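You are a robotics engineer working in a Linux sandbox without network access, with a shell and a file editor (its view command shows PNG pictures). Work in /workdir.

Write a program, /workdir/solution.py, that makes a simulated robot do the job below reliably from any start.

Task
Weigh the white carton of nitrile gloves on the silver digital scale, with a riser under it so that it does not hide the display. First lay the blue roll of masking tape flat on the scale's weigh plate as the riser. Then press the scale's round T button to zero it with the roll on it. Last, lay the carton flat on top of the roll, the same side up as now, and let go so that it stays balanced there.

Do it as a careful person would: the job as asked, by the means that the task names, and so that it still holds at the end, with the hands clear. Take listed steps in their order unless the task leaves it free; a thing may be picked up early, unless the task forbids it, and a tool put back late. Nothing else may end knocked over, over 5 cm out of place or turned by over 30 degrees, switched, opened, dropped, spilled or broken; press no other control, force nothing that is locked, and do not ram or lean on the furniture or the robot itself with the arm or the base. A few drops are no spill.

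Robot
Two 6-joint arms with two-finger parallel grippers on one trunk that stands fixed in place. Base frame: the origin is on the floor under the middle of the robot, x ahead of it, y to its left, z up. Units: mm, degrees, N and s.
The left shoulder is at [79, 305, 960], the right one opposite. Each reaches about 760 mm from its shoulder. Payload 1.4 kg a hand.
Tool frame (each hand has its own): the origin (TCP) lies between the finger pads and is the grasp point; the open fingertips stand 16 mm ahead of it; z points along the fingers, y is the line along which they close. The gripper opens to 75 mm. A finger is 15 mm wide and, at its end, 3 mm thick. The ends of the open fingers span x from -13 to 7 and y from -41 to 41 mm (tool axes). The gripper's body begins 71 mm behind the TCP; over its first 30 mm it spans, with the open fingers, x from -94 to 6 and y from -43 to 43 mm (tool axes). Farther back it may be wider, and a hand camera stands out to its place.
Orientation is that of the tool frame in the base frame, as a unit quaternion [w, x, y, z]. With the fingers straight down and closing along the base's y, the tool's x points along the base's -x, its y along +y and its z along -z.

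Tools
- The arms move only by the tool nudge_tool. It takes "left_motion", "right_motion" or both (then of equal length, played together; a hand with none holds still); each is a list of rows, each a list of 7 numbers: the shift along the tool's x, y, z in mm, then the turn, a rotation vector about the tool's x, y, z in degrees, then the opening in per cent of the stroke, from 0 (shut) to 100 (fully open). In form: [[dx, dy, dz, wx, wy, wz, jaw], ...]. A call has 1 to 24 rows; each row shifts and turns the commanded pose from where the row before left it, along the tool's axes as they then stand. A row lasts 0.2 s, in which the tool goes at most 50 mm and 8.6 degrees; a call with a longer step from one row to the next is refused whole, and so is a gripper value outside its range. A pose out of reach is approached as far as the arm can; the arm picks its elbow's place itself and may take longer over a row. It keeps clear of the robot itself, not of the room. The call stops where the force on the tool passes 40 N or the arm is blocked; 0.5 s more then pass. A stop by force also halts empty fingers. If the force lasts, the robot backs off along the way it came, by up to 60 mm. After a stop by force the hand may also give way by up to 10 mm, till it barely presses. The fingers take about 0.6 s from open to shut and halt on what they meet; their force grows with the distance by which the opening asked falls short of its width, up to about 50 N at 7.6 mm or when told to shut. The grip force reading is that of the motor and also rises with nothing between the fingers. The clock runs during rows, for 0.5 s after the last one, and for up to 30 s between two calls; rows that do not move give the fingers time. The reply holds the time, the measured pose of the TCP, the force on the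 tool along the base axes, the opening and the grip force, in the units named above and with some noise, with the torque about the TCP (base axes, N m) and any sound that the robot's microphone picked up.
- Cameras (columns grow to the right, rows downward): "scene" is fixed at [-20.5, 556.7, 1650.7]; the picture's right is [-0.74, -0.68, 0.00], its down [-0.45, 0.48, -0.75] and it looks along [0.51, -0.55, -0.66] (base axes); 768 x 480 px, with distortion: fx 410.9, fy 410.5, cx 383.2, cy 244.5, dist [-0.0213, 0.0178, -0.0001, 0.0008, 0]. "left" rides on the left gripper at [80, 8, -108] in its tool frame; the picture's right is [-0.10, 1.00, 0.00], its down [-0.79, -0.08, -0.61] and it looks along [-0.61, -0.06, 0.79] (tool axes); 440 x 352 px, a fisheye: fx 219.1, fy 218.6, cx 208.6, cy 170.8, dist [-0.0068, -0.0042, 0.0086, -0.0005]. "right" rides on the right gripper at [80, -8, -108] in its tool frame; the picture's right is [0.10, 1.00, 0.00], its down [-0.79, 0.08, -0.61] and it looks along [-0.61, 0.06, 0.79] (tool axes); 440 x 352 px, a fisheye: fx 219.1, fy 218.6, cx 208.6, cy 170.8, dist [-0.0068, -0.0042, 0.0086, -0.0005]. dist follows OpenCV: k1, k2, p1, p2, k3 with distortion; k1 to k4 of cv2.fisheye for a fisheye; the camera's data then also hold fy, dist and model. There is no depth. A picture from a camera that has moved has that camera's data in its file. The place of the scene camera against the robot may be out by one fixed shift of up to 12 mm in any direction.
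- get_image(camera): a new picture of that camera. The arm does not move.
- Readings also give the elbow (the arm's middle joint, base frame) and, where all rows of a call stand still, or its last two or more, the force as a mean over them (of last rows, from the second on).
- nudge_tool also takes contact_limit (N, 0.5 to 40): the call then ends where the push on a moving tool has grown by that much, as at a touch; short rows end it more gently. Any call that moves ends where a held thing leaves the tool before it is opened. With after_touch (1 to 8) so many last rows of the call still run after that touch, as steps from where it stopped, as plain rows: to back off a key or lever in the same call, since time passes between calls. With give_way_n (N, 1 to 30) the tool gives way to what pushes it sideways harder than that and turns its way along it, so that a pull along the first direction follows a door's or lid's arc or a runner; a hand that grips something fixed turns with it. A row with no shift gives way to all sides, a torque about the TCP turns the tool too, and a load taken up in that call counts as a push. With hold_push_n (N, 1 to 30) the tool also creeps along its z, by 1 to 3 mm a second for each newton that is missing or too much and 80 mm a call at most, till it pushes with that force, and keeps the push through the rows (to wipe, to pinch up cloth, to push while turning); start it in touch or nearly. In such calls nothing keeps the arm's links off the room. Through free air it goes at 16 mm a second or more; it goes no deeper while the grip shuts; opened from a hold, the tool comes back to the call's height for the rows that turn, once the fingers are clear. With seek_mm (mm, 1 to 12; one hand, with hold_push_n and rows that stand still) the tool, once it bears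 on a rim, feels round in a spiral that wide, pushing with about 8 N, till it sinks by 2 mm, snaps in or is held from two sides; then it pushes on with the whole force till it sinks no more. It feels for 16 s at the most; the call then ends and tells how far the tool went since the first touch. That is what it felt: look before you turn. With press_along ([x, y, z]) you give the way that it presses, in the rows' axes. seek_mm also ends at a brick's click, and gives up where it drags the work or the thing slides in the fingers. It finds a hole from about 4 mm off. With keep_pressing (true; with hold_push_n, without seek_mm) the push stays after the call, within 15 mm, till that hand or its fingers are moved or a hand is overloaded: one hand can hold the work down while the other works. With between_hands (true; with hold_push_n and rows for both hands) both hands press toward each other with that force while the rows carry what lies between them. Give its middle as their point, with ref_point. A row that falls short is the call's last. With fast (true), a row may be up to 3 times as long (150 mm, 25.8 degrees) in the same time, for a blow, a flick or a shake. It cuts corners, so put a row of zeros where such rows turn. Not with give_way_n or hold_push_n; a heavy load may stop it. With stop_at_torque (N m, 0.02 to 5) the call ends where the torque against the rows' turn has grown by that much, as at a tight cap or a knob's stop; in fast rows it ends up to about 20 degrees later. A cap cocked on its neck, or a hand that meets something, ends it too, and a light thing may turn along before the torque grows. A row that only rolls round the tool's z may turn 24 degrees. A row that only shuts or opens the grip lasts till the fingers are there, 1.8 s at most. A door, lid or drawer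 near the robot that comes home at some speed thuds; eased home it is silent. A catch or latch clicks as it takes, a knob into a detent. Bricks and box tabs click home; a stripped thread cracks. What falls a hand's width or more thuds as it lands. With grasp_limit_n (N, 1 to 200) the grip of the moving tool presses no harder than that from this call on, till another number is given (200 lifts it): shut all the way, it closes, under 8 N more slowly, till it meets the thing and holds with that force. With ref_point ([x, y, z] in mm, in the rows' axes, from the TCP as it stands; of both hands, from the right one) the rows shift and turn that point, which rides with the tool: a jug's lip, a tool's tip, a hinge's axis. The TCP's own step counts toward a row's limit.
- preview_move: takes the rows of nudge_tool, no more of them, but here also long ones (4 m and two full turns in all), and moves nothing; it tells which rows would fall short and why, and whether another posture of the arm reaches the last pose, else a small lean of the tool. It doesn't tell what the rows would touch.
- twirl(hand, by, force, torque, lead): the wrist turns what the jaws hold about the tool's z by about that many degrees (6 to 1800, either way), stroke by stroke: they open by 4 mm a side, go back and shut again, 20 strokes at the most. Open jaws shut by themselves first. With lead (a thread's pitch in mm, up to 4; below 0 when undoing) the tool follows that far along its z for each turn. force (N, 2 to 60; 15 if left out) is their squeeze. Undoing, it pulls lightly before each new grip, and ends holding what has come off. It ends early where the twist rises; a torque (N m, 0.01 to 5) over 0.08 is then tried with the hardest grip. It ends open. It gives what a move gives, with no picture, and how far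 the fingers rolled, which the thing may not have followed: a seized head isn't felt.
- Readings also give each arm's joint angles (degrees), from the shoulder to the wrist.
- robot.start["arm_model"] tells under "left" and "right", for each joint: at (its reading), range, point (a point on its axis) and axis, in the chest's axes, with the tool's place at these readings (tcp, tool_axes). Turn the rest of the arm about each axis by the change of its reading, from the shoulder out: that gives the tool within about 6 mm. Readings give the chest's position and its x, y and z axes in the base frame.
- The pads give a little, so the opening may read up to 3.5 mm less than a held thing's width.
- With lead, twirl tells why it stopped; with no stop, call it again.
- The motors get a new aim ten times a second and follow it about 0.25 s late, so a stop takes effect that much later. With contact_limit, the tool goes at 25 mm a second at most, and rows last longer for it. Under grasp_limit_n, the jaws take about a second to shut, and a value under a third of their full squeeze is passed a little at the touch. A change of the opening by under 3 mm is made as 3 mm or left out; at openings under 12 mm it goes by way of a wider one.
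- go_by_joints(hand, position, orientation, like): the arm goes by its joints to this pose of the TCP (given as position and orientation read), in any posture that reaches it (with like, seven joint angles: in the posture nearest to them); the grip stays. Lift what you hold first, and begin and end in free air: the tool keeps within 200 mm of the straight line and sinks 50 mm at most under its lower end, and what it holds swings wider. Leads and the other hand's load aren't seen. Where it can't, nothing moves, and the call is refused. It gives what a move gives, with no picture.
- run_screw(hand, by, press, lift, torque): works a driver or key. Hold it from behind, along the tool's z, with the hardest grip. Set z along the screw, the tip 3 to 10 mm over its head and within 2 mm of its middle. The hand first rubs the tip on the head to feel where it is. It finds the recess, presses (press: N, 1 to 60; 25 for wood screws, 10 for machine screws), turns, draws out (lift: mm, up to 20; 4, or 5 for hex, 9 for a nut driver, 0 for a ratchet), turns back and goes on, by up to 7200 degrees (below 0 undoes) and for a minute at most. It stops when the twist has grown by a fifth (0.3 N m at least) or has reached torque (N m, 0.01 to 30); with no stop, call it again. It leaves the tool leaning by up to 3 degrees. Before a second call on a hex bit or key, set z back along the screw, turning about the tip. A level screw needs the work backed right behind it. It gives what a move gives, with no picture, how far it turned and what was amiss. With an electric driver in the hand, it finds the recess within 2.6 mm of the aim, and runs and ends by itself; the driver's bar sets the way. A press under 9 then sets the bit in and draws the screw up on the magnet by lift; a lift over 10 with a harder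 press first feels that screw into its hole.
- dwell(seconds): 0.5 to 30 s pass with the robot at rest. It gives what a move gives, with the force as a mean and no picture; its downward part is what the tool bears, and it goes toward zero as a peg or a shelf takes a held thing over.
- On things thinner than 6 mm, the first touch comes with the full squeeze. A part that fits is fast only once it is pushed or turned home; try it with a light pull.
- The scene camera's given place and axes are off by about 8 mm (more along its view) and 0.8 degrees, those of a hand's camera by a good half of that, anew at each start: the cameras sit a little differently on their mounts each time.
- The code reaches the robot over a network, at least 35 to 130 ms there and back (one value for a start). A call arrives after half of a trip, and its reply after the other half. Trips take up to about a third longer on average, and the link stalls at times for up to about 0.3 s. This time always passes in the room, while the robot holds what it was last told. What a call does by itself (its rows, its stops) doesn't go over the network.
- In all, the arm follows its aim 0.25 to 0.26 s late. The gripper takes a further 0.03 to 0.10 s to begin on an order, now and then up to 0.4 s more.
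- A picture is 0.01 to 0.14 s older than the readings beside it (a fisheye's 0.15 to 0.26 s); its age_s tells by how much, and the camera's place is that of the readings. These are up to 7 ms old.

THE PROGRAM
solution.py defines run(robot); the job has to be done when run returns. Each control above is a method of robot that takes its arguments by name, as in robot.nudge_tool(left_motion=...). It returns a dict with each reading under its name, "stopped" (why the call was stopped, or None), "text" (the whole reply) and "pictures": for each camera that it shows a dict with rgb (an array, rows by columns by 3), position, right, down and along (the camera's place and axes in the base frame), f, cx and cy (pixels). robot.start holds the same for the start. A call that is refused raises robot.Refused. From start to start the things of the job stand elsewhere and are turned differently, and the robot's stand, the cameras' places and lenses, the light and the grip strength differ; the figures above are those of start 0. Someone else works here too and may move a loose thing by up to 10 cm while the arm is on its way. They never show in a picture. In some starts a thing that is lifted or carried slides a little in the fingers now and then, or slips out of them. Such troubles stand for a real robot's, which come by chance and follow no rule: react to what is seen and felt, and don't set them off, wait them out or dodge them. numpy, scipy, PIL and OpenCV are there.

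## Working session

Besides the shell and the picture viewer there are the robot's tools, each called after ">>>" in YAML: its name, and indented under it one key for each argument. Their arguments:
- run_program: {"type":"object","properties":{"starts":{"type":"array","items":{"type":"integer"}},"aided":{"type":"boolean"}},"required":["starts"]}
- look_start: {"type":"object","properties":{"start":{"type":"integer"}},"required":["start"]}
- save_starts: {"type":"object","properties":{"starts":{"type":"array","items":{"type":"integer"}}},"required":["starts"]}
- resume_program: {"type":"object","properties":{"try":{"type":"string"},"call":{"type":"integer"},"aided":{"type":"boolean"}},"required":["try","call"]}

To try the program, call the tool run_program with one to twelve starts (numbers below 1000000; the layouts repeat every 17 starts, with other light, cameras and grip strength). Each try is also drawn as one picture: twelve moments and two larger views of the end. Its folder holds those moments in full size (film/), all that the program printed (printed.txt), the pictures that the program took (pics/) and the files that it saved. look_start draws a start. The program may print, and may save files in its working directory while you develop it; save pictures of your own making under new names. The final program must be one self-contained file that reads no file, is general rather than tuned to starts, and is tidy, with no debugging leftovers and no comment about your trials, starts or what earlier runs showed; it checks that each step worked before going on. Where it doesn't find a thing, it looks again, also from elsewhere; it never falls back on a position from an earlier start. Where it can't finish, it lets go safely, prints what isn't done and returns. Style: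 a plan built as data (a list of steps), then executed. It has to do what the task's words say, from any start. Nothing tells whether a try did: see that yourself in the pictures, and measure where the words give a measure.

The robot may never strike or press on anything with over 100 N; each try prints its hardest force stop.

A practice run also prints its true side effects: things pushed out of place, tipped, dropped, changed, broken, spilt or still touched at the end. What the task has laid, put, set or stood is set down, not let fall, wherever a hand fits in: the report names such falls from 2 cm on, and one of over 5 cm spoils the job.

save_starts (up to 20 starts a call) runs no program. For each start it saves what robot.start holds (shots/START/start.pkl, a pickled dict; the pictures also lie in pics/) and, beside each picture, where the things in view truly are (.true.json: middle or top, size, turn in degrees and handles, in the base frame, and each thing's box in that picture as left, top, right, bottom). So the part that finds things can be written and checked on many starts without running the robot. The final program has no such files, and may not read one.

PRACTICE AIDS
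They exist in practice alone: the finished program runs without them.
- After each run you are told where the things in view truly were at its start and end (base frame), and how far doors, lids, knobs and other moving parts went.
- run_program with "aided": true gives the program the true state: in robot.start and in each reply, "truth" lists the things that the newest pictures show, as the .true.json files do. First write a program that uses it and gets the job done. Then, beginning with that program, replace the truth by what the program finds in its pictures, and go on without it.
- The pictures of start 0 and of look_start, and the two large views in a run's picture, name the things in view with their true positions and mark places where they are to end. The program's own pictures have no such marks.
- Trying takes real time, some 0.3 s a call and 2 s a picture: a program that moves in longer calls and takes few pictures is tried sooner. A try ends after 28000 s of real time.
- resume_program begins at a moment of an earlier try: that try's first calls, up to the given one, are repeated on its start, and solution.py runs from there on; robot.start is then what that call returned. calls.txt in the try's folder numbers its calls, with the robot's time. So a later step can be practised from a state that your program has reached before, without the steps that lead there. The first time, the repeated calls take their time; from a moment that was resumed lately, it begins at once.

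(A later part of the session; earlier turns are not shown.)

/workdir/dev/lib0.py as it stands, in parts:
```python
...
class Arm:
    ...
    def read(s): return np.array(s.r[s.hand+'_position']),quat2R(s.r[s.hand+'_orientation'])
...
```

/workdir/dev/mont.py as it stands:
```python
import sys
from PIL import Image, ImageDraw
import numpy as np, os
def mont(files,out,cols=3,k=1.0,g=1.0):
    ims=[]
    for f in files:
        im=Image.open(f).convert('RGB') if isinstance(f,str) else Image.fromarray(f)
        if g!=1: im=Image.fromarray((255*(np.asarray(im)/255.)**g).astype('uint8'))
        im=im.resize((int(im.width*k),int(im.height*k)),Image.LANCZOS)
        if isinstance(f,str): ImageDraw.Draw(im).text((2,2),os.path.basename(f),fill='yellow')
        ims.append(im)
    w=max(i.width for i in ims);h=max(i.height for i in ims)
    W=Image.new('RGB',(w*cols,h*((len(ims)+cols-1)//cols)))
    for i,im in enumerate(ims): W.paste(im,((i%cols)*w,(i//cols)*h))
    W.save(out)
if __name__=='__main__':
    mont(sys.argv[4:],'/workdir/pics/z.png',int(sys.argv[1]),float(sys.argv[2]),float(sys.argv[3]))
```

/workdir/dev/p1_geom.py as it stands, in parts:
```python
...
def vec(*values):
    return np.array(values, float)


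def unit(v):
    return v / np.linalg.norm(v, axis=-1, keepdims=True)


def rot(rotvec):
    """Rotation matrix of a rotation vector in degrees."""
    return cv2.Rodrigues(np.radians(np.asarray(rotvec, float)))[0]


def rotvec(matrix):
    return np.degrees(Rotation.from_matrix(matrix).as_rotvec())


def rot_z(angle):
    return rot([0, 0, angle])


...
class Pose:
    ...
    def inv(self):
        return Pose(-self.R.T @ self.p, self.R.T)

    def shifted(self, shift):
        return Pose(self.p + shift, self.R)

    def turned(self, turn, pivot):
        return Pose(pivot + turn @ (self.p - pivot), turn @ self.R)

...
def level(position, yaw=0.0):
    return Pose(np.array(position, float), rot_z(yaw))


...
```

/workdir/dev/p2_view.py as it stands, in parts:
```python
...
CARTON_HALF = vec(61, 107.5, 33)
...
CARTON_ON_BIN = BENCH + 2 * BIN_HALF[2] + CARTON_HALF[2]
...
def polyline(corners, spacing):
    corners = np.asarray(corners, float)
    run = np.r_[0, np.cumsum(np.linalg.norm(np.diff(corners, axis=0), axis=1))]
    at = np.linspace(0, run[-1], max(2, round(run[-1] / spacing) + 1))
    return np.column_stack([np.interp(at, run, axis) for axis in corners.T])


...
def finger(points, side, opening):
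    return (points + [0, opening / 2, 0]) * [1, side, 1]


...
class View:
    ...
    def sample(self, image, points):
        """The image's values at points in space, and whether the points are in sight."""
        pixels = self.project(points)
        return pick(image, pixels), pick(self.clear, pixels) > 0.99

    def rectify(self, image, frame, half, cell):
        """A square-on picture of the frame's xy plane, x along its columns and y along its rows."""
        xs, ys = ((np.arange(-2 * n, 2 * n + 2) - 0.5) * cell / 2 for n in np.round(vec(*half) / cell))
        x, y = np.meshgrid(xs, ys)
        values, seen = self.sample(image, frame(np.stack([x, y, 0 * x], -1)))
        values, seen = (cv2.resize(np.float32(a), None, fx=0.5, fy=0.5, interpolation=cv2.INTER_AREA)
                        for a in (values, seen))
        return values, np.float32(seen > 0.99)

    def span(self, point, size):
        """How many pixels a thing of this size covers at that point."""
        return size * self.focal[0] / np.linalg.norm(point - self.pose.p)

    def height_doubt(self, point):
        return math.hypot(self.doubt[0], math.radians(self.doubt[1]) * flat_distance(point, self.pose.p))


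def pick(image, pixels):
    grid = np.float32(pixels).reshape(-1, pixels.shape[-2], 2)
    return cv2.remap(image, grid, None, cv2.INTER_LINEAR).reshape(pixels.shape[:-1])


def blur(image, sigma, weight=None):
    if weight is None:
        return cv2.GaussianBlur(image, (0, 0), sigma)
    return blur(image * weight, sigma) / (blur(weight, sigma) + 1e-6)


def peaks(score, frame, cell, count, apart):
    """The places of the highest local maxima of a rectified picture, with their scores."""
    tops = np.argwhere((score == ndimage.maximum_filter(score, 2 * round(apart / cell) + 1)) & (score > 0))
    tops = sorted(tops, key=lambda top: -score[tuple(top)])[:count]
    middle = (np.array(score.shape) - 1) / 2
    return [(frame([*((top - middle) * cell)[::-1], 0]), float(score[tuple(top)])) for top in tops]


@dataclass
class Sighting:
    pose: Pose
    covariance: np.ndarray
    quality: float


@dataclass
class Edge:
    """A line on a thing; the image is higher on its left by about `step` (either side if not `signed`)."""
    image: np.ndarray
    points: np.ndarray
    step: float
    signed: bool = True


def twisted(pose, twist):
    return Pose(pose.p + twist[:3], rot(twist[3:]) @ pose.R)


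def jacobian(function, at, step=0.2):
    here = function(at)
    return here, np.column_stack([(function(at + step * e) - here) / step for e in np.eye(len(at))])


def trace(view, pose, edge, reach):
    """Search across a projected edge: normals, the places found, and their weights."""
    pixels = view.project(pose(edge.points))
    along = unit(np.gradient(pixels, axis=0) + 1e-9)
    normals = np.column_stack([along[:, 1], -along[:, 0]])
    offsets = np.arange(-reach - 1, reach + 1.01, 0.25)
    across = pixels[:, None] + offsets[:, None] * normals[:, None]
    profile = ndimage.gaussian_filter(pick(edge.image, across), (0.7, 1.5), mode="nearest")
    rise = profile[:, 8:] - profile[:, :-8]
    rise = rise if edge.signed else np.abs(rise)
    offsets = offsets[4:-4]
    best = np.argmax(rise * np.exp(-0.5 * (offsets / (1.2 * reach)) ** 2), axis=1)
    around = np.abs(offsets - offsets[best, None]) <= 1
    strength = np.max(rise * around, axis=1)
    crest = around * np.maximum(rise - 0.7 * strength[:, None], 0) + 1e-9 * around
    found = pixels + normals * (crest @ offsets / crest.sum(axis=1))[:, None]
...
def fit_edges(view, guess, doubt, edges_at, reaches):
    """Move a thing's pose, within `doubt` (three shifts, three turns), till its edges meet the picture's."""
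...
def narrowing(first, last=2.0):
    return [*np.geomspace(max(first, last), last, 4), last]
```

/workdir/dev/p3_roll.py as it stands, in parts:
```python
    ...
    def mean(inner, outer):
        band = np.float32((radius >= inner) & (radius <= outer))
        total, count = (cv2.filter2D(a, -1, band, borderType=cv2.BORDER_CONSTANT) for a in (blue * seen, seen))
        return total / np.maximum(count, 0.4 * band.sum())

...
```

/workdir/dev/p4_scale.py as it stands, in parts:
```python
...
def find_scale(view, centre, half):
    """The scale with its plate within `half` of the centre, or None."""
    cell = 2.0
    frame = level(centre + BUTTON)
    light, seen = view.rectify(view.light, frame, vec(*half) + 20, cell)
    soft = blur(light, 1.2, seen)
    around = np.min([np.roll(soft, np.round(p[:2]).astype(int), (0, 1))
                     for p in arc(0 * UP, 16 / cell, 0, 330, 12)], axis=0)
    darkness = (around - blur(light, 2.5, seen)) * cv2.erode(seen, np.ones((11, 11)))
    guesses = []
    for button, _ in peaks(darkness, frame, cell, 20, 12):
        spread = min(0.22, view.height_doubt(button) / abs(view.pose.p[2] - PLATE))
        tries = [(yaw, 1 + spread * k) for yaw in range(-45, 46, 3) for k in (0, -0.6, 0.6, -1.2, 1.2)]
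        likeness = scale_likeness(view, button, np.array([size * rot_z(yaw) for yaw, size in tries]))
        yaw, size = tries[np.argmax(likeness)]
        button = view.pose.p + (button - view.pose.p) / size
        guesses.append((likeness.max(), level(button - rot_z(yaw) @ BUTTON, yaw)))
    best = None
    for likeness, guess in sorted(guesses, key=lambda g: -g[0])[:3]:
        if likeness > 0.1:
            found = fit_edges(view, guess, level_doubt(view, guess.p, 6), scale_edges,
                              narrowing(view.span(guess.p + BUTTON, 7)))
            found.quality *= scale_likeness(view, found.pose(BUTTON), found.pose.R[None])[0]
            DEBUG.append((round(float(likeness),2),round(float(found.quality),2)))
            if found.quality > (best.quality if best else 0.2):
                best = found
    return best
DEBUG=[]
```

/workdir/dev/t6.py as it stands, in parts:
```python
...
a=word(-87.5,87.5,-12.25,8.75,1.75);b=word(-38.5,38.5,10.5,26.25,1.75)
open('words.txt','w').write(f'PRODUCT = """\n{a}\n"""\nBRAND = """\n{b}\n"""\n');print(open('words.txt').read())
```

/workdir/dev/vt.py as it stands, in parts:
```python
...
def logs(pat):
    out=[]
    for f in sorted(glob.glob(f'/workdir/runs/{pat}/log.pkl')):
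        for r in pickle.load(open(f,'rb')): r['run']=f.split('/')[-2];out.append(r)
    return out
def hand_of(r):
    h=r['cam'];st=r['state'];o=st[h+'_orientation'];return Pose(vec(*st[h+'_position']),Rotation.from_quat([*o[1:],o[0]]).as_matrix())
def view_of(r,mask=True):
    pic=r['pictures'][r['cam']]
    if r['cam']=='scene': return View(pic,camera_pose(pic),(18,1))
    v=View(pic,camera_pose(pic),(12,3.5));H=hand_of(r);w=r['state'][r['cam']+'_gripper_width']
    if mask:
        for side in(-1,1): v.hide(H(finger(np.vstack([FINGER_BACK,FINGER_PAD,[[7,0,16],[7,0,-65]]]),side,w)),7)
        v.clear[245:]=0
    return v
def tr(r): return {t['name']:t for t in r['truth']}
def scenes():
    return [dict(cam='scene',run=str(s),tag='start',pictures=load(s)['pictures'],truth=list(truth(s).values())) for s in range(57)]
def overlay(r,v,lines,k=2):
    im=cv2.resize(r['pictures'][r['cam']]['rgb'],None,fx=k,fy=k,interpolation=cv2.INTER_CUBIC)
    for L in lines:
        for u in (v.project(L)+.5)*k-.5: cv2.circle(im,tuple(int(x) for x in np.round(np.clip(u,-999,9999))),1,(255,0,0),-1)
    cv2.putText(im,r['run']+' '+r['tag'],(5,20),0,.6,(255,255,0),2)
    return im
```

```bash
cd /workdir/dev; python3 - <<'EOF'
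s=open('p4_scale.py').read()
s=s.replace("            DEBUG.append((round(float(likeness),2),round(float(found.quality),2)))\n","").replace("DEBUG=[]\n","").replace("best.quality if best else 0.2","best.quality if best else 0.3")
open('p4_scale.py','w').write(s)
words=open('words.txt').read()
open('p5_carton.py','w').write('''

# ---------------------------------------------------------------- finding the carton by its print

# The lettering as printed, one character to 1.75 mm.
'''+words+'''

@dataclass
class Face:
    """A printed face: its frame on the carton (x along the text, y up the text), words and stripes."""
    frame: Pose
    half: tuple
    words: list
    stripes: list

    def ink(self, cell):
        x, y = grid(self.half, cell)
        ink = np.zeros_like(x)
        for art, middle in self.words:
            lines = art.strip("\\n").split("\\n")
            width = max(map(len, lines))
            dots = np.array([[" .+#".index(c) / 3 for c in line.ljust(width)] for line in lines])
            ink += ndimage.map_coordinates(dots, [(middle - y) / 1.75 + (len(lines) - 1) / 2,
                                                  x / 1.75 + (width - 1) / 2], order=1, mode="grid-constant")
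        for low, high in self.stripes:
            ink += np.clip(np.minimum(y - low, high - y) / (cell / 2) + 0.5, 0, 1)
        return halved(ink)


SIDE = Face(Pose(vec(-CARTON_HALF[0], 0, 0), np.array([[0, 0, -1], [-1, 0, 0], [0, 1, 0.0]])), (102, 30),
            [(PRODUCT, -1.75), (BRAND, 18.4)], [(-33, -25.3), (30, 32)])
TOP = Face(level([0, 0, CARTON_HALF[2]], -90), (102, 27), [(PRODUCT, -5)], [])


def detail(image, seen, sigma):
    return (blur(image, sigma, seen) - blur(image, 4 * sigma, seen)) * seen


def search_print(view, face, guess, half, cell):
    """Slide the print over the plane of the face; the best agreement and the carton's pose there."""
    ink = face.ink(cell)
    ink = detail(-ink, np.ones_like(ink), 3 / cell)
    frame = guess @ face.frame
    image, seen = view.rectify(view.red, frame, vec(*half) + face.half, cell)
    image = detail(image, seen, 3 / cell)

    def slide(a, b):
        return np.maximum(cv2.matchTemplate(a, b, cv2.TM_CCORR), 1e-6)

    share = slide(seen, ink ** 2) / np.sum(ink ** 2)
    energy = slide(image ** 2, np.ones_like(ink)) + 4 * ink.size
    score = slide(image, ink) / np.sqrt(energy * np.sum(ink ** 2) * np.maximum(share, 0.5))
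    place, value = (peaks(score, frame, cell, 1, 4 * cell) or [(frame.p, 0.0)])[0]
    return value, guess.shifted(place - frame.p)


def fit_print(view, face, guess, doubt):
    """Move the carton's pose, within `doubt`, till the print agrees with the picture."""
    twist, prior = np.zeros(6), np.diag(1 / np.square(doubt))
    pixel = 1 / view.span(guess(face.frame.p), 1)
    for sigma in np.geomspace(4, max(1.2, 0.7 * pixel), 3):
        cell = min(sigma, 3.0)
        ink = face.ink(cell)
        for _ in range(4):
            seen = view.rectify(view.red, twisted(guess, twist) @ face.frame, face.half, cell)[1]
            wanted = unit(detail(-ink, seen, sigma / cell).ravel() + 1e-9)

            def mismatch(t):
                image = view.rectify(view.red, twisted(guess, t) @ face.frame, face.half, cell)[0]
                return unit(detail(image, seen, sigma / cell).ravel() + 1e-9) - wanted

            miss, slope = jacobian(mismatch, twist)
            weighted = slope.T * 300 / sigma
            information = weighted @ slope + prior
            twist = twist - np.linalg.solve(information, weighted @ miss + prior @ twist)
    quality = (1 - miss @ miss / 2) * min(1.0, seen.mean() / 0.3)
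    return Sighting(twisted(guess, twist), np.linalg.inv(information), float(quality))


def find_carton(view, face, guess, half, depths=(0,), yaws=(0,), rolls=(0,)):
    """The carton, with that face within `half` of the guess in its own plane, or None."""
    normal = guess.R @ face.frame.R[:, 2]
    tries = [guess.turned(rot_z(yaw) @ rot(normal * roll), guess.p).shifted(normal * depth)
             for depth in depths for yaw in yaws for roll in rolls]
    cell = 3.0 if max(half) > 100 else 2.0
    hits = sorted((search_print(view, face, pose, half, cell) for pose in tries), key=lambda hit: -hit[0])
    for value, pose in hits[:3]:
        if value > 0.25:
            tilt = max(view.doubt[1], *rolls)
            found = fit_print(view, face, pose, vec(40, 40, view.height_doubt(pose.p), tilt, tilt, 8))
            DEBUG.append((round(value,2),round(found.quality,2)))
            if found.quality > 0.7:
                return found
    return None
DEBUG=[]
''')
s=open('p2_view.py').read()
a=s.index("        xs, ys = ((np.arange(-2");b=s.index("    def span")
s=s[:a]+'''        x, y = grid(half, cell)
        values, seen = self.sample(image, frame(np.stack([x, y, 0 * x], -1)))
        return halved(values), np.float32(halved(seen) > 0.99)

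'''+s[b:]
s=s.replace('''def pick(image''','''def grid(half, cell):
    """Sample points, two by two to a cell, of a rectangle about the origin."""
    return np.meshgrid(*((np.arange(-2 * n, 2 * n + 2) - 0.5) * cell / 2 for n in np.round(vec(*half) / cell)))


def halved(image):
    return cv2.resize(np.float32(image), None, fx=0.5, fy=0.5, interpolation=cv2.INTER_AREA)


def pick(image''')
open('p2_view.py','w').write(s)
EOF
cat > v5.py <<'EOF'
from vt import *
E=[]
t0=time.time()
for r in scenes():
    DEBUG.clear()
    v=view_of(r);s=find_carton(v,TOP,level([620,0,CARTON_ON_BIN]),(520,220),yaws=range(-30,31,6));T=tr(r)
    if s is None or len(DEBUG)>1 or s.quality<.85: print(r['run'],s is not None,DEBUG)
    if s is None: continue
    e=s.pose.p-vec(*T['box of nitrile gloves']['centre']);E.append([*e,s.pose.yaw,s.quality,DEBUG[0][0]])
E=np.array(E);print(E.mean(0).round(2),E.std(0).round(2),E.min(0).round(2),E.max(0).round(2),time.time()-t0,sep='\n')
t0=time.time()
for r in logs('00[34]*'):
    if r['cam']=='scene' or r['tag'] not in('carton','ready'):continue
    DEBUG.clear();T=tr(r)
    if 'box of nitrile gloves' not in T: continue
    b=vec(*T['box of nitrile gloves']['centre'])
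    v=view_of(r);s=find_carton(v,SIDE,level(b),(70,70),depths=range(-45,46,15),rolls=(-4,0,4))
    if s is None: print(r['run'],r['tag'],r['cam'],'-----',DEBUG);continue
    print(r['run'],r['tag'],r['cam'],(s.pose.p-b).round(1),rotvec(s.pose.R).round(1),np.sqrt(np.diag(s.covariance)).round(1),DEBUG)
print(time.time()-t0)
EOF
timeout 500 python3 v5.py
```

```text
40 True [(0.83, 0.84)]
51 True [(0.77, 0.84)]
52 True [(0.79, 0.83)]
[ 16.06   0.2  -15.36  -0.25   0.92   0.85]
[14.69 19.53  8.37  0.73  0.03  0.04]
[-24.53 -55.25 -34.81  -2.46   0.83   0.72]
[63.23 29.7   5.45  2.03  0.96  0.92]
74.81325888633728
003_start2 ready left [66.7 35.9  4.6] [ 8.4  2.5 12.5] [ 7.6 12.6  4.2  0.6  3.5  2.8] [(0.62, 0.78)]
003_start2 ready right [ 10.5  15.4 -22.8] [-2.9  0.5  0.7] [2.5 1.1 2.6 0.4 2.  1. ] [(0.85, 0.96)]
003_start2 carton right [20.4  5.8 -6.5] [-4.1  1.  -1.2] [0.9 0.8 1.7 0.2 1.6 0.5] [(0.81, 0.99)]
003_start2 carton right [20.1  7.9 -4.5] [-4.   0.9 -0.6] [0.7 0.7 1.4 0.2 1.3 0.4] [(0.8, 0.98)]
003_start2 carton right [ 23.8  -4.9 -17.7] [-3.7  3.   0.7] [1.1 1.  1.7 0.2 1.7 0.5] [(0.87, 0.98)]
003_start2 carton right [ 22.4  -3.2 -13. ] [-3.9  2.4  1.2] [0.9 0.9 1.4 0.2 1.4 0.4] [(0.8, 0.98)]
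004_start14 ready left [51.1 60.3 34.3] [ 5.9 -0.1  6.3] [ 8.4 14.   3.7  1.1  3.4  3.8] [(0.57, 0.82)]
004_start14 ready right [ 17.  -18.5   4.4] [ 0.7 -0.3 -9.5] [3.9 1.5 3.6 0.6 3.1 1.6] [(0.78, 0.94)]
004_start14 carton right [ 3.9  3.6 13.9] [-0.2 -0.2 -0.8] [0.9 0.8 1.7 0.2 1.7 0.5] [(0.82, 0.99)]
004_start14 carton right [ 4.4  3.2 12.2] [ 0.8 -0.2 -0.6] [0.7 0.7 1.3 0.2 1.3 0.4] [(0.79, 0.97)]
004_start16 ready left [ 16.3 -34.4  26.6] [-0.3 -1.3 -1. ] [4.6 7.4 3.3 0.5 3.1 1.4] [(0.82, 0.96)]
004_start16 ready right [ 20.  -10.2  22.8] [ 0.4 -0.4 -7.3] [3.2 1.7 2.8 0.4 2.6 1.5] [(0.85, 0.92)]
004_start16 carton right [ 0.  12.4 23.3] [ 0.8 -1.5  0.6] [0.9 0.8 1.7 0.2 1.7 0.5] [(0.82, 0.99)]
004_start16 carton right [-0.1 11.2 20.5] [ 1.2 -1.7  0.9] [0.6 0.6 1.3 0.2 1.3 0.4] [(0.81, 0.96)]
004_start3 ready left [ 21.  -34.3  22.6] [-1.3 -0.1 -0.6] [ 5.8 10.   3.8  0.8  3.1  2. ] [(0.82, 0.93)]
004_start3 ready right [-2.  -6.  12.9] [-3.2 -3.2 -4.1] [3.5 2.5 2.7 0.4 2.3 1.2] [(0.66, 0.9)]
004_start3 carton right [-4.7 -1.3 16.6] [ 0.7 -1.3 -2. ] [0.9 0.8 1.6 0.2 1.6 0.5] [(0.8, 0.98)]
004_start3 carton right [-6.2 -1.8 15.2] [ 1.  -1.4 -1.7] [0.6 0.6 1.2 0.2 1.2 0.4] [(0.77, 0.96)]
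004_start4 ready left ----- [(0.34, 0.29), (0.31, 0.38), (0.3, 0.66)]
004_start4 ready right [22.6 -4.8  7.8] [-3.6 -0.2 -2.5] [1.4 1.  2.4 0.3 2.1 1. ] [(0.77, 0.94)]
004_start4 carton right [ 0.8  8.8 22.5] [-0.7 -1.6 -2.3] [0.9 0.8 1.6 0.2 1.6 0.4] [(0.84, 0.98)]
004_start4 carton right [-0.9 11.2 18.6] [-0.3 -1.9 -1.8] [0.6 0.6 1.2 0.2 1.2 0.3] [(0.8, 0.95)]
004_start6 ready left [ 64.   31.5 -12.7] [-5.1 -0.1  1.2] [5.6 6.2 2.8 0.6 2.4 1.1] [(0.58, 0.8)]
004_start6 ready right [26.4 -3.5  3.7] [ 1.2 -0.6 -4.4] [4.7 3.2 3.5 1.  2.8 2.8] [(0.58, 0.78)]
004_start6 carton right [11.6  4.5  7.2] [0.9 0.1 0. ] [1.  0.9 1.8 0.2 1.7 0.5] [(0.81, 0.99)]
004_start6 carton right [14.4  0.4  5.3] [1.8 0.5 0.4] [0.7 0.7 1.4 0.2 1.4 0.4] [(0.76, 0.97)]
004_start8 ready left [80.4 63.7 56.1] [ 3.3  0.5 22. ] [4.1 6.6 2.1 0.6 2.  1.5] [(0.58, 0.71)]
004_start8 ready right [17.9  6.1 22.3] [-5.5 -2.3 -2.6] [2.6 1.5 3.  0.4 2.6 1.3] [(0.74, 0.92)]
004_start8 carton right [-15.3  15.9  48.4] [-2.5 -4.9 -1.7] [0.9 0.9 1.7 0.2 1.6 0.5] [(0.81, 0.97)]
004_start8 carton right [-16.7  16.   43.4] [-2.1 -5.8 -2.5] [0.6 0.7 1.2 0.2 1.1 0.4] [(0.71, 0.95)]
19.283830404281616
```

```bash
cd /workdir/dev; python3 - <<'EOF'
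s=open('p5_carton.py').read()
s=s.replace("for art, middle in self.words","for art, middle, pitch in self.words").replace("(middle - y) / 1.75","(middle - y) / pitch").replace("x / 1.75 + (w","x / pitch + (w")
s=s.replace("[(PRODUCT, -1.75), (BRAND, 18.4)]","[(PRODUCT, -1.75, 1.75), (BRAND, 18.4, 1.75)]").replace("[(PRODUCT, -5)]","[(PRODUCT, -2, 1.7)]").replace("# The lettering as printed, one character to 1.75 mm.","# The lettering on the carton, drawn in dots from no ink to full ink.")
open('p5_carton.py','w').write(s)
EOF
cat > v6.py <<'EOF'
from vt import *
def finger_edges(view,opening):
    edges=[]
    for side in(-1,1):
        back=polyline(finger(FINGER_BACK[:4],side,opening),3);pad=polyline(finger(FINGER_PAD[:4],side,opening),3)
        edges+=[Edge(view.light,back[::-side],0.3),Edge(view.light,pad[::side],0.3)]
    return edges
ims=[];last=None
for r in logs('00[34]*'):
    if r['cam']=='scene' or r['tag']=='button':continue
    v=view_of(r,False);H=hand_of(r);w=r['state'][r['cam']+'_gripper_width']
    v.pose=H.inv()@v.pose
    s=fit_edges(v,level([0,0,0]),vec(5,5,5,.3,.3,.3),lambda v,p:finger_edges(v,w),narrowing(10))
    print(r['run'],r['cam'],r['tag'],w,s.pose.p.round(1),rotvec(s.pose.R).round(1),round(s.quality,2),v.pose.p.round(1))
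    if (r['run'],r['cam'])!=last and r['tag']=='ready' and len(ims)<6: ims.append(overlay(r,v,[s.pose(e.points) for e in finger_edges(v,w)],4)[480:1080,240:1400])
mont(ims,'../pics/z.png',2,.8,.7)
EOF
timeout 500 python3 v6.py
```

```text
003_start2 left ready 75.1 [-3.   1.9 -1.5] [ 0.  0. -0.] 0.09 [  80.6    7.5 -108.2]
003_start2 right ready 75.1 [ 1.1  4.1 -4.2] [0. 0. 0.] 0.12 [  80.8   -7.4 -107.2]
003_start2 left ring 52.9 [ 2.4  4.4 -3.7] [ 0. -0. -0.] 0.09 [  80.3    7.2 -108.1]
003_start2 left ring 52.9 [ 1.5  4.6 -2.3] [ 0. -0. -0.] 0.12 [  80.1    7.4 -108.6]
003_start2 left scale 52.9 [ 1.   4.  -0.8] [-0. -0. -0.] 0.08 [  80.1    7.4 -108.1]
003_start2 left scale 52.9 [ 2.5  3.8 -0. ] [ 0.  0. -0.] 0.09 [  80.8    7.  -107.9]
003_start2 right carton 75.1 [-5.4 -2.1 -2.2] [-0.  0.  0.] 0.07 [  79.6   -7.  -107.4]
003_start2 right carton 75.1 [ 1.1 -1.8  1.2] [ 0. -0. -0.] 0.16 [  79.4   -6.8 -107.6]
003_start2 right carton 75.1 [-0.6 -0.7  2.6] [-0.  0.  0.] 0.26 [  80.2   -8.6 -107.7]
003_start2 right carton 75.1 [ 1.4  0.1 -0.2] [ 0.1  0.1 -0.1] 0.35 [  79.9   -8.8 -107.4]
004_start14 left ready 74.9 [-3.1 -1.7  0.6] [-0.1  0.   0. ] 0.12 [  79.5    8.5 -107.8]
004_start14 right ready 74.9 [-7.2  0.1 -2.4] [ 0.   0.1 -0. ] 0.17 [  80.3   -8.1 -106.7]
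004_start14 left ring 52.9 [-5.6 -1.7 -2.8] [-0.1  0.   0. ] 0.13 [  79.3    8.5 -108. ]
004_start14 left ring 52.9 [-4.7 -2.  -1.4] [-0.   0.1  0. ] 0.13 [  79.9    8.6 -107.9]
004_start14 left scale 52.9 [-5.1 -2.  -4.4] [ 0.  0. -0.] 0.11 [  80.     8.1 -107.9]
004_start14 left scale 52.9 [-4.5 -1.3 -6.2] [ 0.   0.1 -0. ] 0.09 [  79.7    8.8 -107.4]
004_start14 right carton 74.9 [-3.3 -1.4 -1.8] [-0.  0.  0.] 0.05 [  79.9   -6.8 -107.6]
004_start14 right carton 74.9 [ 2.3 -1.6  1.1] [-0.  0.  0.] 0.29 [  79.9   -7.4 -107.2]
004_start16 left ready 74.9 [-4.3  4.6 -0.7] [ 0.  0. -0.] 0.15 [  80.     8.3 -108. ]
004_start16 right ready 74.9 [-0.4  3.6 -3.3] [-0.  0.  0.] 0.06 [  79.8   -7.9 -106.9]
004_start16 left ring 53.0 [-1.9  6.6  7. ] [ 0.1  0.  -0.1] 0.15 [  80.4    8.4 -108.3]
004_start16 left ring 53.0 [-0.3  4.1 -8.5] [ 0. -0. -0.] 0.19 [  79.6    8.5 -108. ]
004_start16 left scale 53.0 [-7.8  1.8 -2.9] [ 0.1 -0.  -0.1] 0.14 [  80.2    7.9 -108.3]
004_start16 left scale 53.0 [-9.7  0.9 -2.2] [-0.1 -0.   0.1] 0.11 [  80.1    8.6 -107.9]
004_start16 right carton 74.9 [-5.9  0.5 -0.6] [-0. -0.  0.] 0.03 [  79.9   -6.9 -107.5]
004_start16 right carton 74.9 [-2.9 -4.4 -0.4] [-0.  0.  0.] 0.31 [  79.8   -7.  -107.5]
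004_start3 left ready 74.9 [ 2.7 -0.  -1.7] [ 0.  0. -0.] 0.08 [  79.5    7.5 -107.4]
004_start3 right ready 74.9 [-3.   4.1 -0.7] [ 0.1  0.  -0. ] 0.13 [  80.2   -8.  -107.1]
004_start3 left ring 53.1 [-0.9 -2.2  3. ] [ 0.  0. -0.] 0.08 [  79.7    7.3 -107.2]
004_start3 left ring 53.1 [ 1.5 -0.8 -0. ] [ 0.  0. -0.] 0.11 [  79.6    7.9 -107. ]
004_start3 left scale 53.1 [ 1.9 -1.6 -0.2] [ 0.1  0.  -0.1] 0.1 [  79.4    7.4 -107.4]
004_start3 left scale 53.1 [ 0.7 -1.4 -1.5] [ 0.  0. -0.] 0.1 [  78.5    6.9 -107.6]
004_start3 right carton 74.9 [ 4.2 -2.   2.2] [ 0. -0.  0.] 0.08 [  80.2   -6.7 -108.1]
004_start3 right carton 74.9 [ 2.5 -0.1 -4.3] [-0.1  0.   0. ] 0.28 [  80.    -6.8 -108.1]
004_start4 left ready 75.1 [-9.  -0.1 -1.3] [ 0.  0. -0.] 0.11 [  80.3    8.3 -108. ]
004_start4 right ready 75.1 [-6.3  3.6 -0.9] [ 0.  0. -0.] 0.06 [  80.2   -7.4 -106.9]
004_start4 left ring 52.9 [-11.1  -0.4  -3.9] [ 0.  0. -0.] 0.14 [  79.6    8.6 -108.7]
004_start4 left ring 52.9 [-9.8 -0.6 -6.4] [ 0.  0. -0.] 0.1 [  80.2    8.1 -108.2]
004_start4 left scale 52.9 [-8.1 -3.2  1. ] [-0.  0.  0.] 0.08 [  80.8    8.1 -108.4]
004_start4 left scale 52.9 [-5.1 -4.1  1.8] [-0.  0.  0.] 0.12 [  80.     8.2 -108.5]
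004_start4 right carton 74.5 [ 3.9 -4.8 -3.1] [-0.  0.  0.] 0.05 [  79.2   -6.7 -107.1]
004_start4 right carton 74.5 [-2.1 -2.9 -1.8] [ 0.  -0.1 -0. ] 0.28 [  79.3   -6.2 -106.9]
004_start6 left ready 74.9 [-3.3 -3.9 -5.3] [-0.   0.1  0. ] 0.13 [  79.4    8.5 -107.1]
004_start6 right ready 74.9 [ 2.7  0.5 -1.2] [ 0. -0. -0.] 0.09 [  80.3   -8.2 -106.6]
004_start6 left ring 52.9 [-5.2 -4.3 -1. ] [-0.1 -0.   0. ] 0.15 [  79.4    8.7 -107.2]
004_start6 left ring 52.9 [-4.8 -4.  -2.2] [-0.  0.  0.] 0.15 [  79.8    9.1 -107.1]
004_start6 left scale 52.9 [-13.1  -1.2   0.4] [ 0.1 -0.  -0.1] 0.13 [  79.7    8.1 -107.4]
004_start6 left scale 52.9 [-12.8  -1.4   1.6] [ 0.  -0.  -0.1] 0.13 [  80.1    8.1 -107.2]
004_start6 right carton 74.9 [-9.   0.6 -2.5] [-0.1  0.   0. ] 0.06 [  80.    -6.8 -108. ]
004_start6 right carton 74.9 [ 4.8 -3.8  2.5] [-0.  0.  0.] 0.31 [  80.6   -6.6 -107.6]
004_start8 left ready 75.0 [-5.   1.8 -0. ] [ 0.  0. -0.] 0.06 [  79.5    7.5 -107.6]
004_start8 right ready 75.0 [ 4.7 -3.5 -0.9] [ 0. -0. -0.] 0.05 [  80.4   -8.  -107.2]
004_start8 left ring 52.9 [-2.5  4.  -5.7] [ 0.3  0.1 -0.2] 0.18 [  79.4    7.5 -107.3]
004_start8 left ring 52.9 [ 0.7  5.8 -0.2] [ 0.2  0.  -0.1] 0.19 [  79.4    7.5 -107.5]
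004_start8 left scale 52.9 [-1.8  4.1 -0.2] [ 0.  0. -0.] 0.08 [  79.7    7.1 -107.4]
004_start8 left scale 52.9 [-0.1 -0.1 -1.6] [-0. -0.  0.] 0.07 [  79.7    7.5 -107.2]
004_start8 right carton 75.0 [-3.4 -1.5 -8.4] [-0.1  0.   0. ] 0.1 [  79.8   -6.8 -108.1]
004_start8 right carton 75.0 [ 1.7 -1.8 -4.3] [0. 0. 0.] 0.26 [  79.1   -6.7 -108.1]
```

View /workdir/pics/z.png

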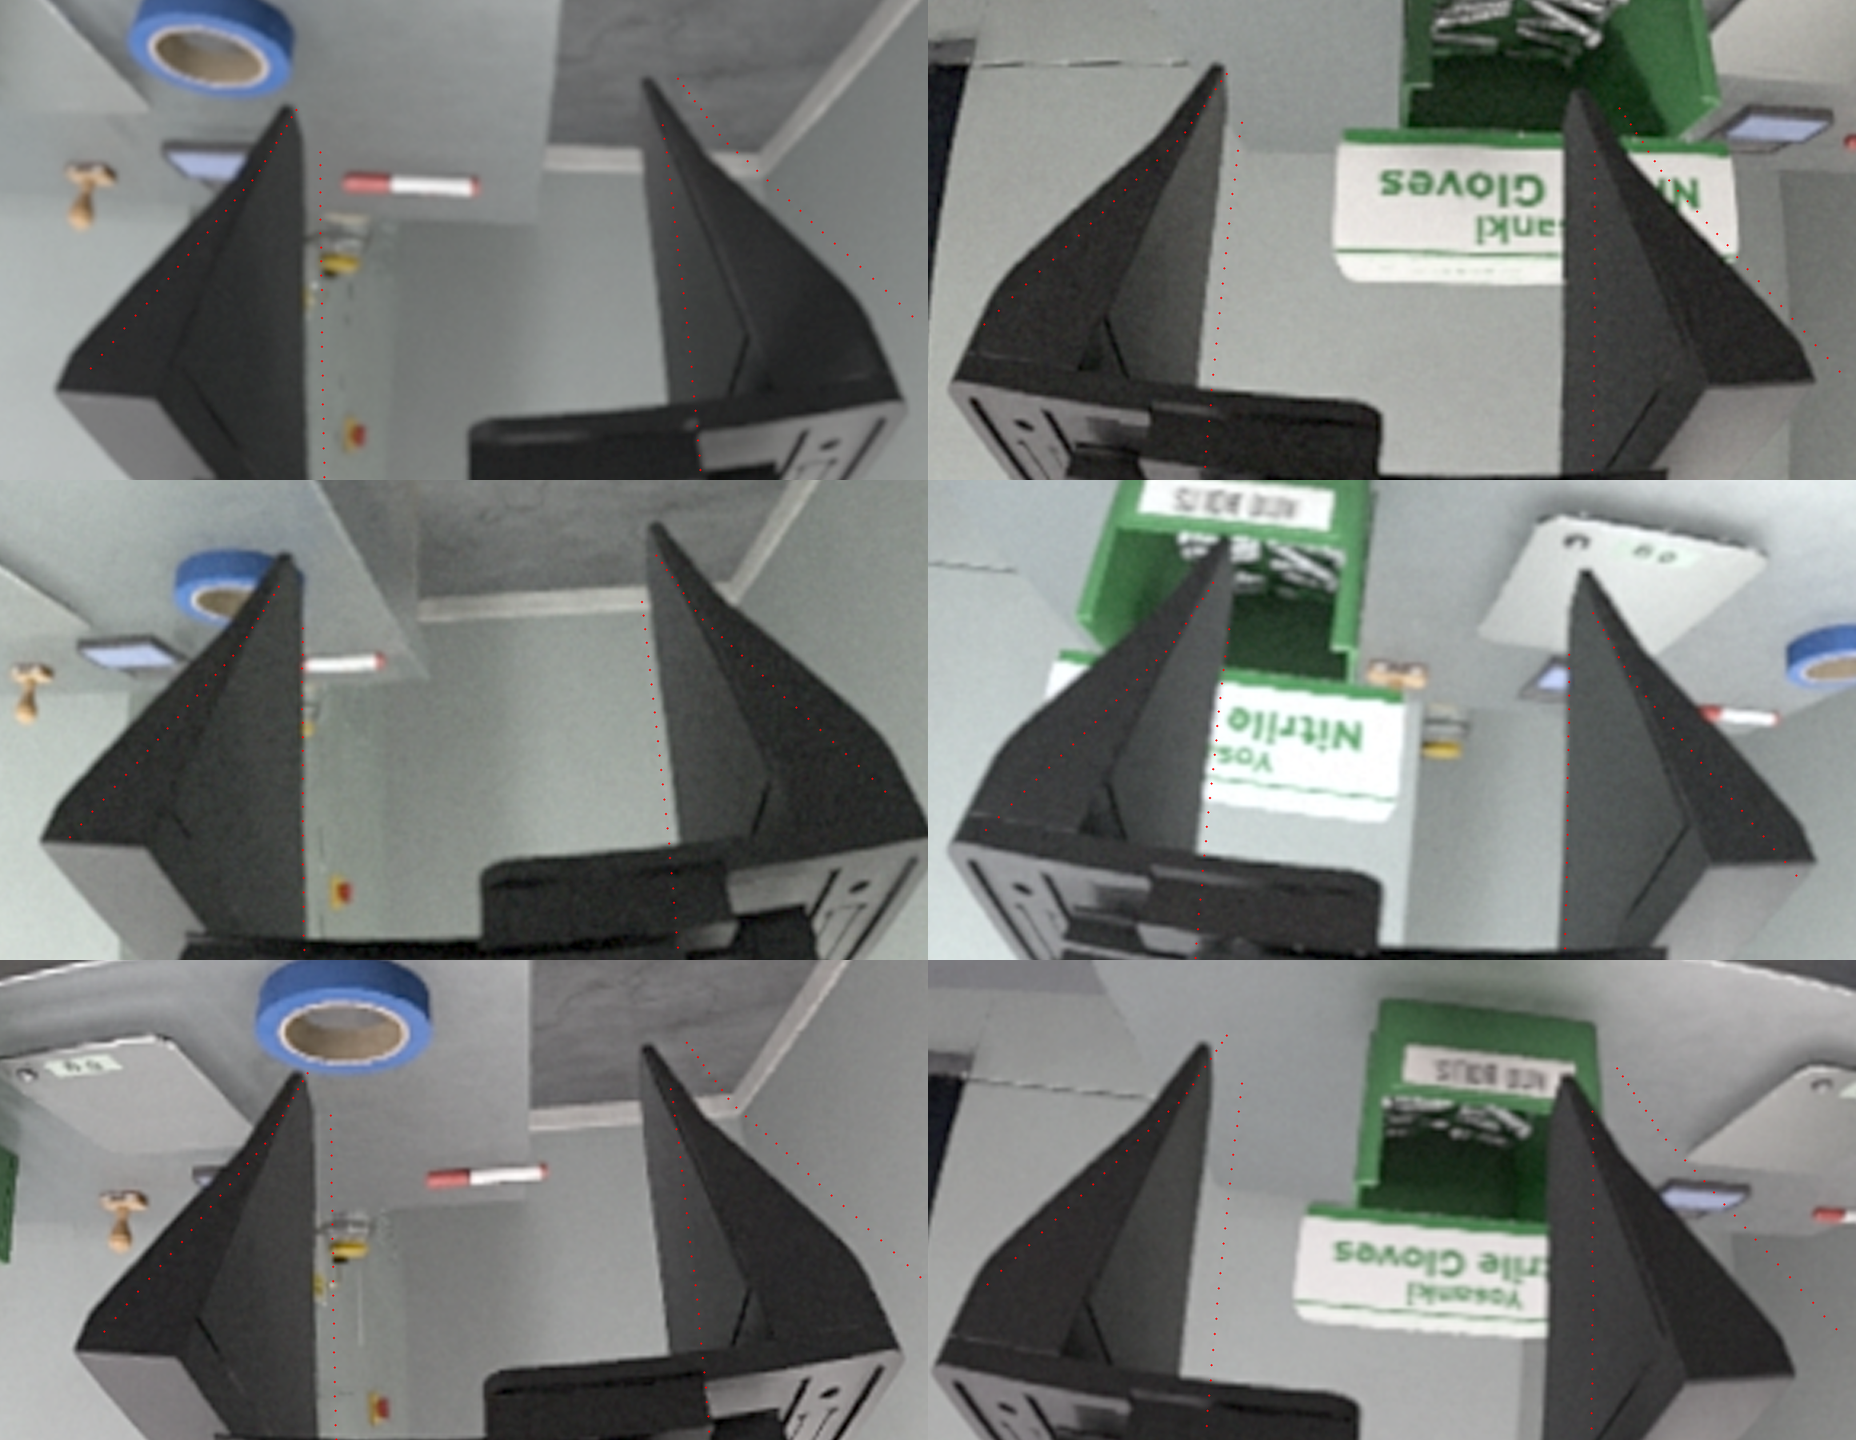

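```bash
cd /workdir/dev; sed -i 's/back\[::-side\]/back[::side]/; s/pad\[::side\]/pad[::-side]/' v6.py; timeout 500 python3 v6.py
```

```text
003_start2 left ready 75.1 [-4.5 -3.   2.2] [-0.4 -0.   0.1] 0.92 [  80.6    7.5 -108.2]
003_start2 right ready 75.1 [-1.6 -0.7  4.4] [ 0.5  0.  -0.2] 0.89 [  80.8   -7.4 -107.2]
003_start2 left ring 52.9 [-4.1 -3.7  0.3] [-0.4 -0.3  0.1] 0.85 [  80.3    7.2 -108.1]
003_start2 left ring 52.9 [-4.3 -3.3 -0.1] [-0.4 -0.3  0.1] 0.86 [  80.1    7.4 -108.6]
003_start2 left scale 52.9 [-3.7 -3.5 -0.5] [-0.3 -0.1  0. ] 0.78 [  80.1    7.4 -108.1]
003_start2 left scale 52.9 [-2.7 -3.7  0.4] [-0.3 -0.1 -0. ] 0.7 [  80.8    7.  -107.9]
003_start2 right carton 75.1 [-2.6 -0.1  4.3] [ 0.5  0.1 -0.2] 0.83 [  79.6   -7.  -107.4]
003_start2 right carton 75.1 [-3.   0.2  4.4] [ 0.5  0.  -0.2] 0.63 [  79.4   -6.8 -107.6]
003_start2 right carton 75.1 [-2.6 -1.   6.6] [ 0.2 -0.  -0. ] 0.53 [  80.2   -8.6 -107.7]
003_start2 right carton 75.1 [ 3.2 -4.5 -3.7] [ 0.1 -0.2 -0. ] 0.53 [  79.9   -8.8 -107.4]
004_start14 left ready 74.9 [ 3.1 -0.5  3.5] [-0.2  0.1  0.1] 0.91 [  79.5    8.5 -107.8]
004_start14 right ready 74.9 [-0.4 -0.9  4.5] [-0.2  0.   0.2] 0.75 [  80.3   -8.1 -106.7]
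004_start14 left ring 52.9 [ 2.9 -0.3  1.4] [-0.2 -0.2 -0. ] 0.93 [  79.3    8.5 -108. ]
004_start14 left ring 52.9 [ 4.  -0.4  1.6] [-0.1 -0.1 -0. ] 0.9 [  79.9    8.6 -107.9]
004_start14 left scale 52.9 [ 4.1 -1.1  1.4] [-0.1 -0.1  0. ] 0.91 [  80.     8.1 -107.9]
004_start14 left scale 52.9 [ 3.5 -0.1  1.8] [-0.1 -0.2 -0. ] 0.93 [  79.7    8.8 -107.4]
004_start14 right carton 74.9 [-1.2  0.5  4.6] [-0.2 -0.   0.2] 0.76 [  79.9   -6.8 -107.6]
004_start14 right carton 74.9 [-1.5  0.2  5.8] [-0.3 -0.1  0.2] 0.62 [  79.9   -7.4 -107.2]
004_start16 left ready 74.9 [-7.6 -1.5  6.1] [-0.1 -0.2 -0. ] 0.94 [  80.     8.3 -108. ]
004_start16 right ready 74.9 [-5.8 -4.1  1.1] [ 0.1 -0.1  0. ] 0.85 [  79.8   -7.9 -106.9]
004_start16 left ring 53.0 [-6.9 -1.4  4.4] [-0.  -0.3 -0.1] 0.92 [  80.4    8.4 -108.3]
004_start16 left ring 53.0 [-7.6 -1.5  4.4] [-0.1 -0.3  0. ] 0.93 [  79.6    8.5 -108. ]
004_start16 left scale 53.0 [-7.  -2.   3.9] [-0.1 -0.3 -0. ] 0.93 [  80.2    7.9 -108.3]
004_start16 left scale 53.0 [-7.2 -1.3  4.6] [-0.1 -0.3  0. ] 0.92 [  80.1    8.6 -107.9]
004_start16 right carton 74.9 [-5.7 -3.1  0.8] [ 0.2 -0.1 -0. ] 0.74 [  79.9   -6.9 -107.5]
004_start16 right carton 74.9 [-5.9 -3.   1.3] [ 0.1 -0.1  0. ] 0.6 [  79.8   -7.  -107.5]
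004_start3 left ready 74.9 [ 0.6 -5.8 -0.5] [ 0.2 -0.  -0.2] 0.91 [  79.5    7.5 -107.4]
004_start3 right ready 74.9 [-0.8  0.6 -2. ] [ 0.  -0.2  0.1] 0.82 [  80.2   -8.  -107.1]
004_start3 left ring 53.1 [ 0.9 -6.  -0.5] [ 0.2 -0.  -0.2] 0.86 [  79.7    7.3 -107.2]
004_start3 left ring 53.1 [ 0.6 -5.5 -0.3] [ 0.2 -0.1 -0.2] 0.85 [  79.6    7.9 -107. ]
004_start3 left scale 53.1 [ 0.9 -6.4 -1.6] [ 0.3 -0.1 -0.2] 0.87 [  79.4    7.4 -107.4]
004_start3 left scale 53.1 [-0.6 -6.3 -1.4] [ 0.2 -0.2 -0.2] 0.88 [  78.5    6.9 -107.6]
004_start3 right carton 74.9 [-0.7  1.9 -2.3] [ 0.2 -0.2 -0. ] 0.76 [  80.2   -6.7 -108.1]
004_start3 right carton 74.9 [-1.3  1.6 -1.8] [ 0.1 -0.2  0. ] 0.56 [  80.    -6.8 -108.1]
004_start4 left ready 75.1 [-0.9  0.7 -5.1] [ 0.1 -0.2 -0.1] 0.95 [  80.3    8.3 -108. ]
004_start4 right ready 75.1 [-7.2 -0.8  4. ] [ 0.3 -0.2 -0. ] 0.9 [  80.2   -7.4 -106.9]
004_start4 left ring 52.9 [-1.1  0.7 -7.3] [ 0.  -0.3 -0.1] 0.9 [  79.6    8.6 -108.7]
004_start4 left ring 52.9 [-0.5  0.3 -6.6] [ 0.1 -0.3 -0.1] 0.87 [  80.2    8.1 -108.2]
004_start4 left scale 52.9 [ 0.2  0.  -7.1] [ 0.1 -0.3 -0.1] 0.9 [  80.8    8.1 -108.4]
004_start4 left scale 52.9 [-0.7  0.5 -7.1] [ 0.1 -0.3 -0.1] 0.9 [  80.     8.2 -108.5]
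004_start4 right carton 74.5 [-8.2 -0.5  3.7] [ 0.3 -0.2 -0.1] 0.77 [  79.2   -6.7 -107.1]
004_start4 right carton 74.5 [-7.   0.7  1.6] [ 0.  -0.1  0. ] 0.5 [  79.3   -6.2 -106.9]
004_start6 left ready 74.9 [ 3.  -2.8  3.1] [ 0.3 -0.1 -0.2] 0.92 [  79.4    8.5 -107.1]
004_start6 right ready 74.9 [ 1.9 -4.5  4.1] [ 0.1 -0.2 -0. ] 0.86 [  80.3   -8.2 -106.6]
004_start6 left ring 52.9 [ 3.3 -2.6  2.5] [ 0.3 -0.1 -0.3] 0.89 [  79.4    8.7 -107.2]
004_start6 left ring 52.9 [ 3.8 -2.3  2.6] [ 0.3 -0.1 -0.2] 0.89 [  79.8    9.1 -107.1]
004_start6 left scale 52.9 [ 3.6 -3.2  1.8] [ 0.4 -0.2 -0.3] 0.89 [  79.7    8.1 -107.4]
004_start6 left scale 52.9 [ 4.  -3.   2.1] [ 0.3 -0.2 -0.2] 0.89 [  80.1    8.1 -107.2]
004_start6 right carton 74.9 [ 1.8 -3.2  3.5] [ 0.2 -0.1 -0.1] 0.8 [  80.    -6.8 -108. ]
004_start6 right carton 74.9 [ 2.2 -2.7  4.2] [ 0.1 -0.1 -0. ] 0.62 [  80.6   -6.6 -107.6]
004_start8 left ready 75.0 [-3.7 -1.4 -1.9] [ 0.  -0.1 -0.1] 0.94 [  79.5    7.5 -107.6]
004_start8 right ready 75.0 [-5.2  1.5  4.8] [ 0.2 -0.1 -0. ] 0.74 [  80.4   -8.  -107.2]
004_start8 left ring 52.9 [-3.4 -0.9 -3.5] [-0.1 -0.3 -0.1] 0.91 [  79.4    7.5 -107.3]
004_start8 left ring 52.9 [-3.2 -1.3 -3.6] [ 0.  -0.3 -0.1] 0.91 [  79.4    7.5 -107.5]
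004_start8 left scale 52.9 [-3.  -1.4 -3.4] [-0.1 -0.3 -0.1] 0.93 [  79.7    7.1 -107.4]
004_start8 left scale 52.9 [-3.  -0.9 -3.1] [-0.1 -0.3 -0.1] 0.92 [  79.7    7.5 -107.2]
004_start8 right carton 75.0 [-5.7  2.8  4.1] [ 0.3 -0.2 -0.1] 0.65 [  79.8   -6.8 -108.1]
004_start8 right carton 75.0 [-5.2  3.1  1.8] [-0.  -0.1  0. ] 0.48 [  79.1   -6.7 -108.1]
```

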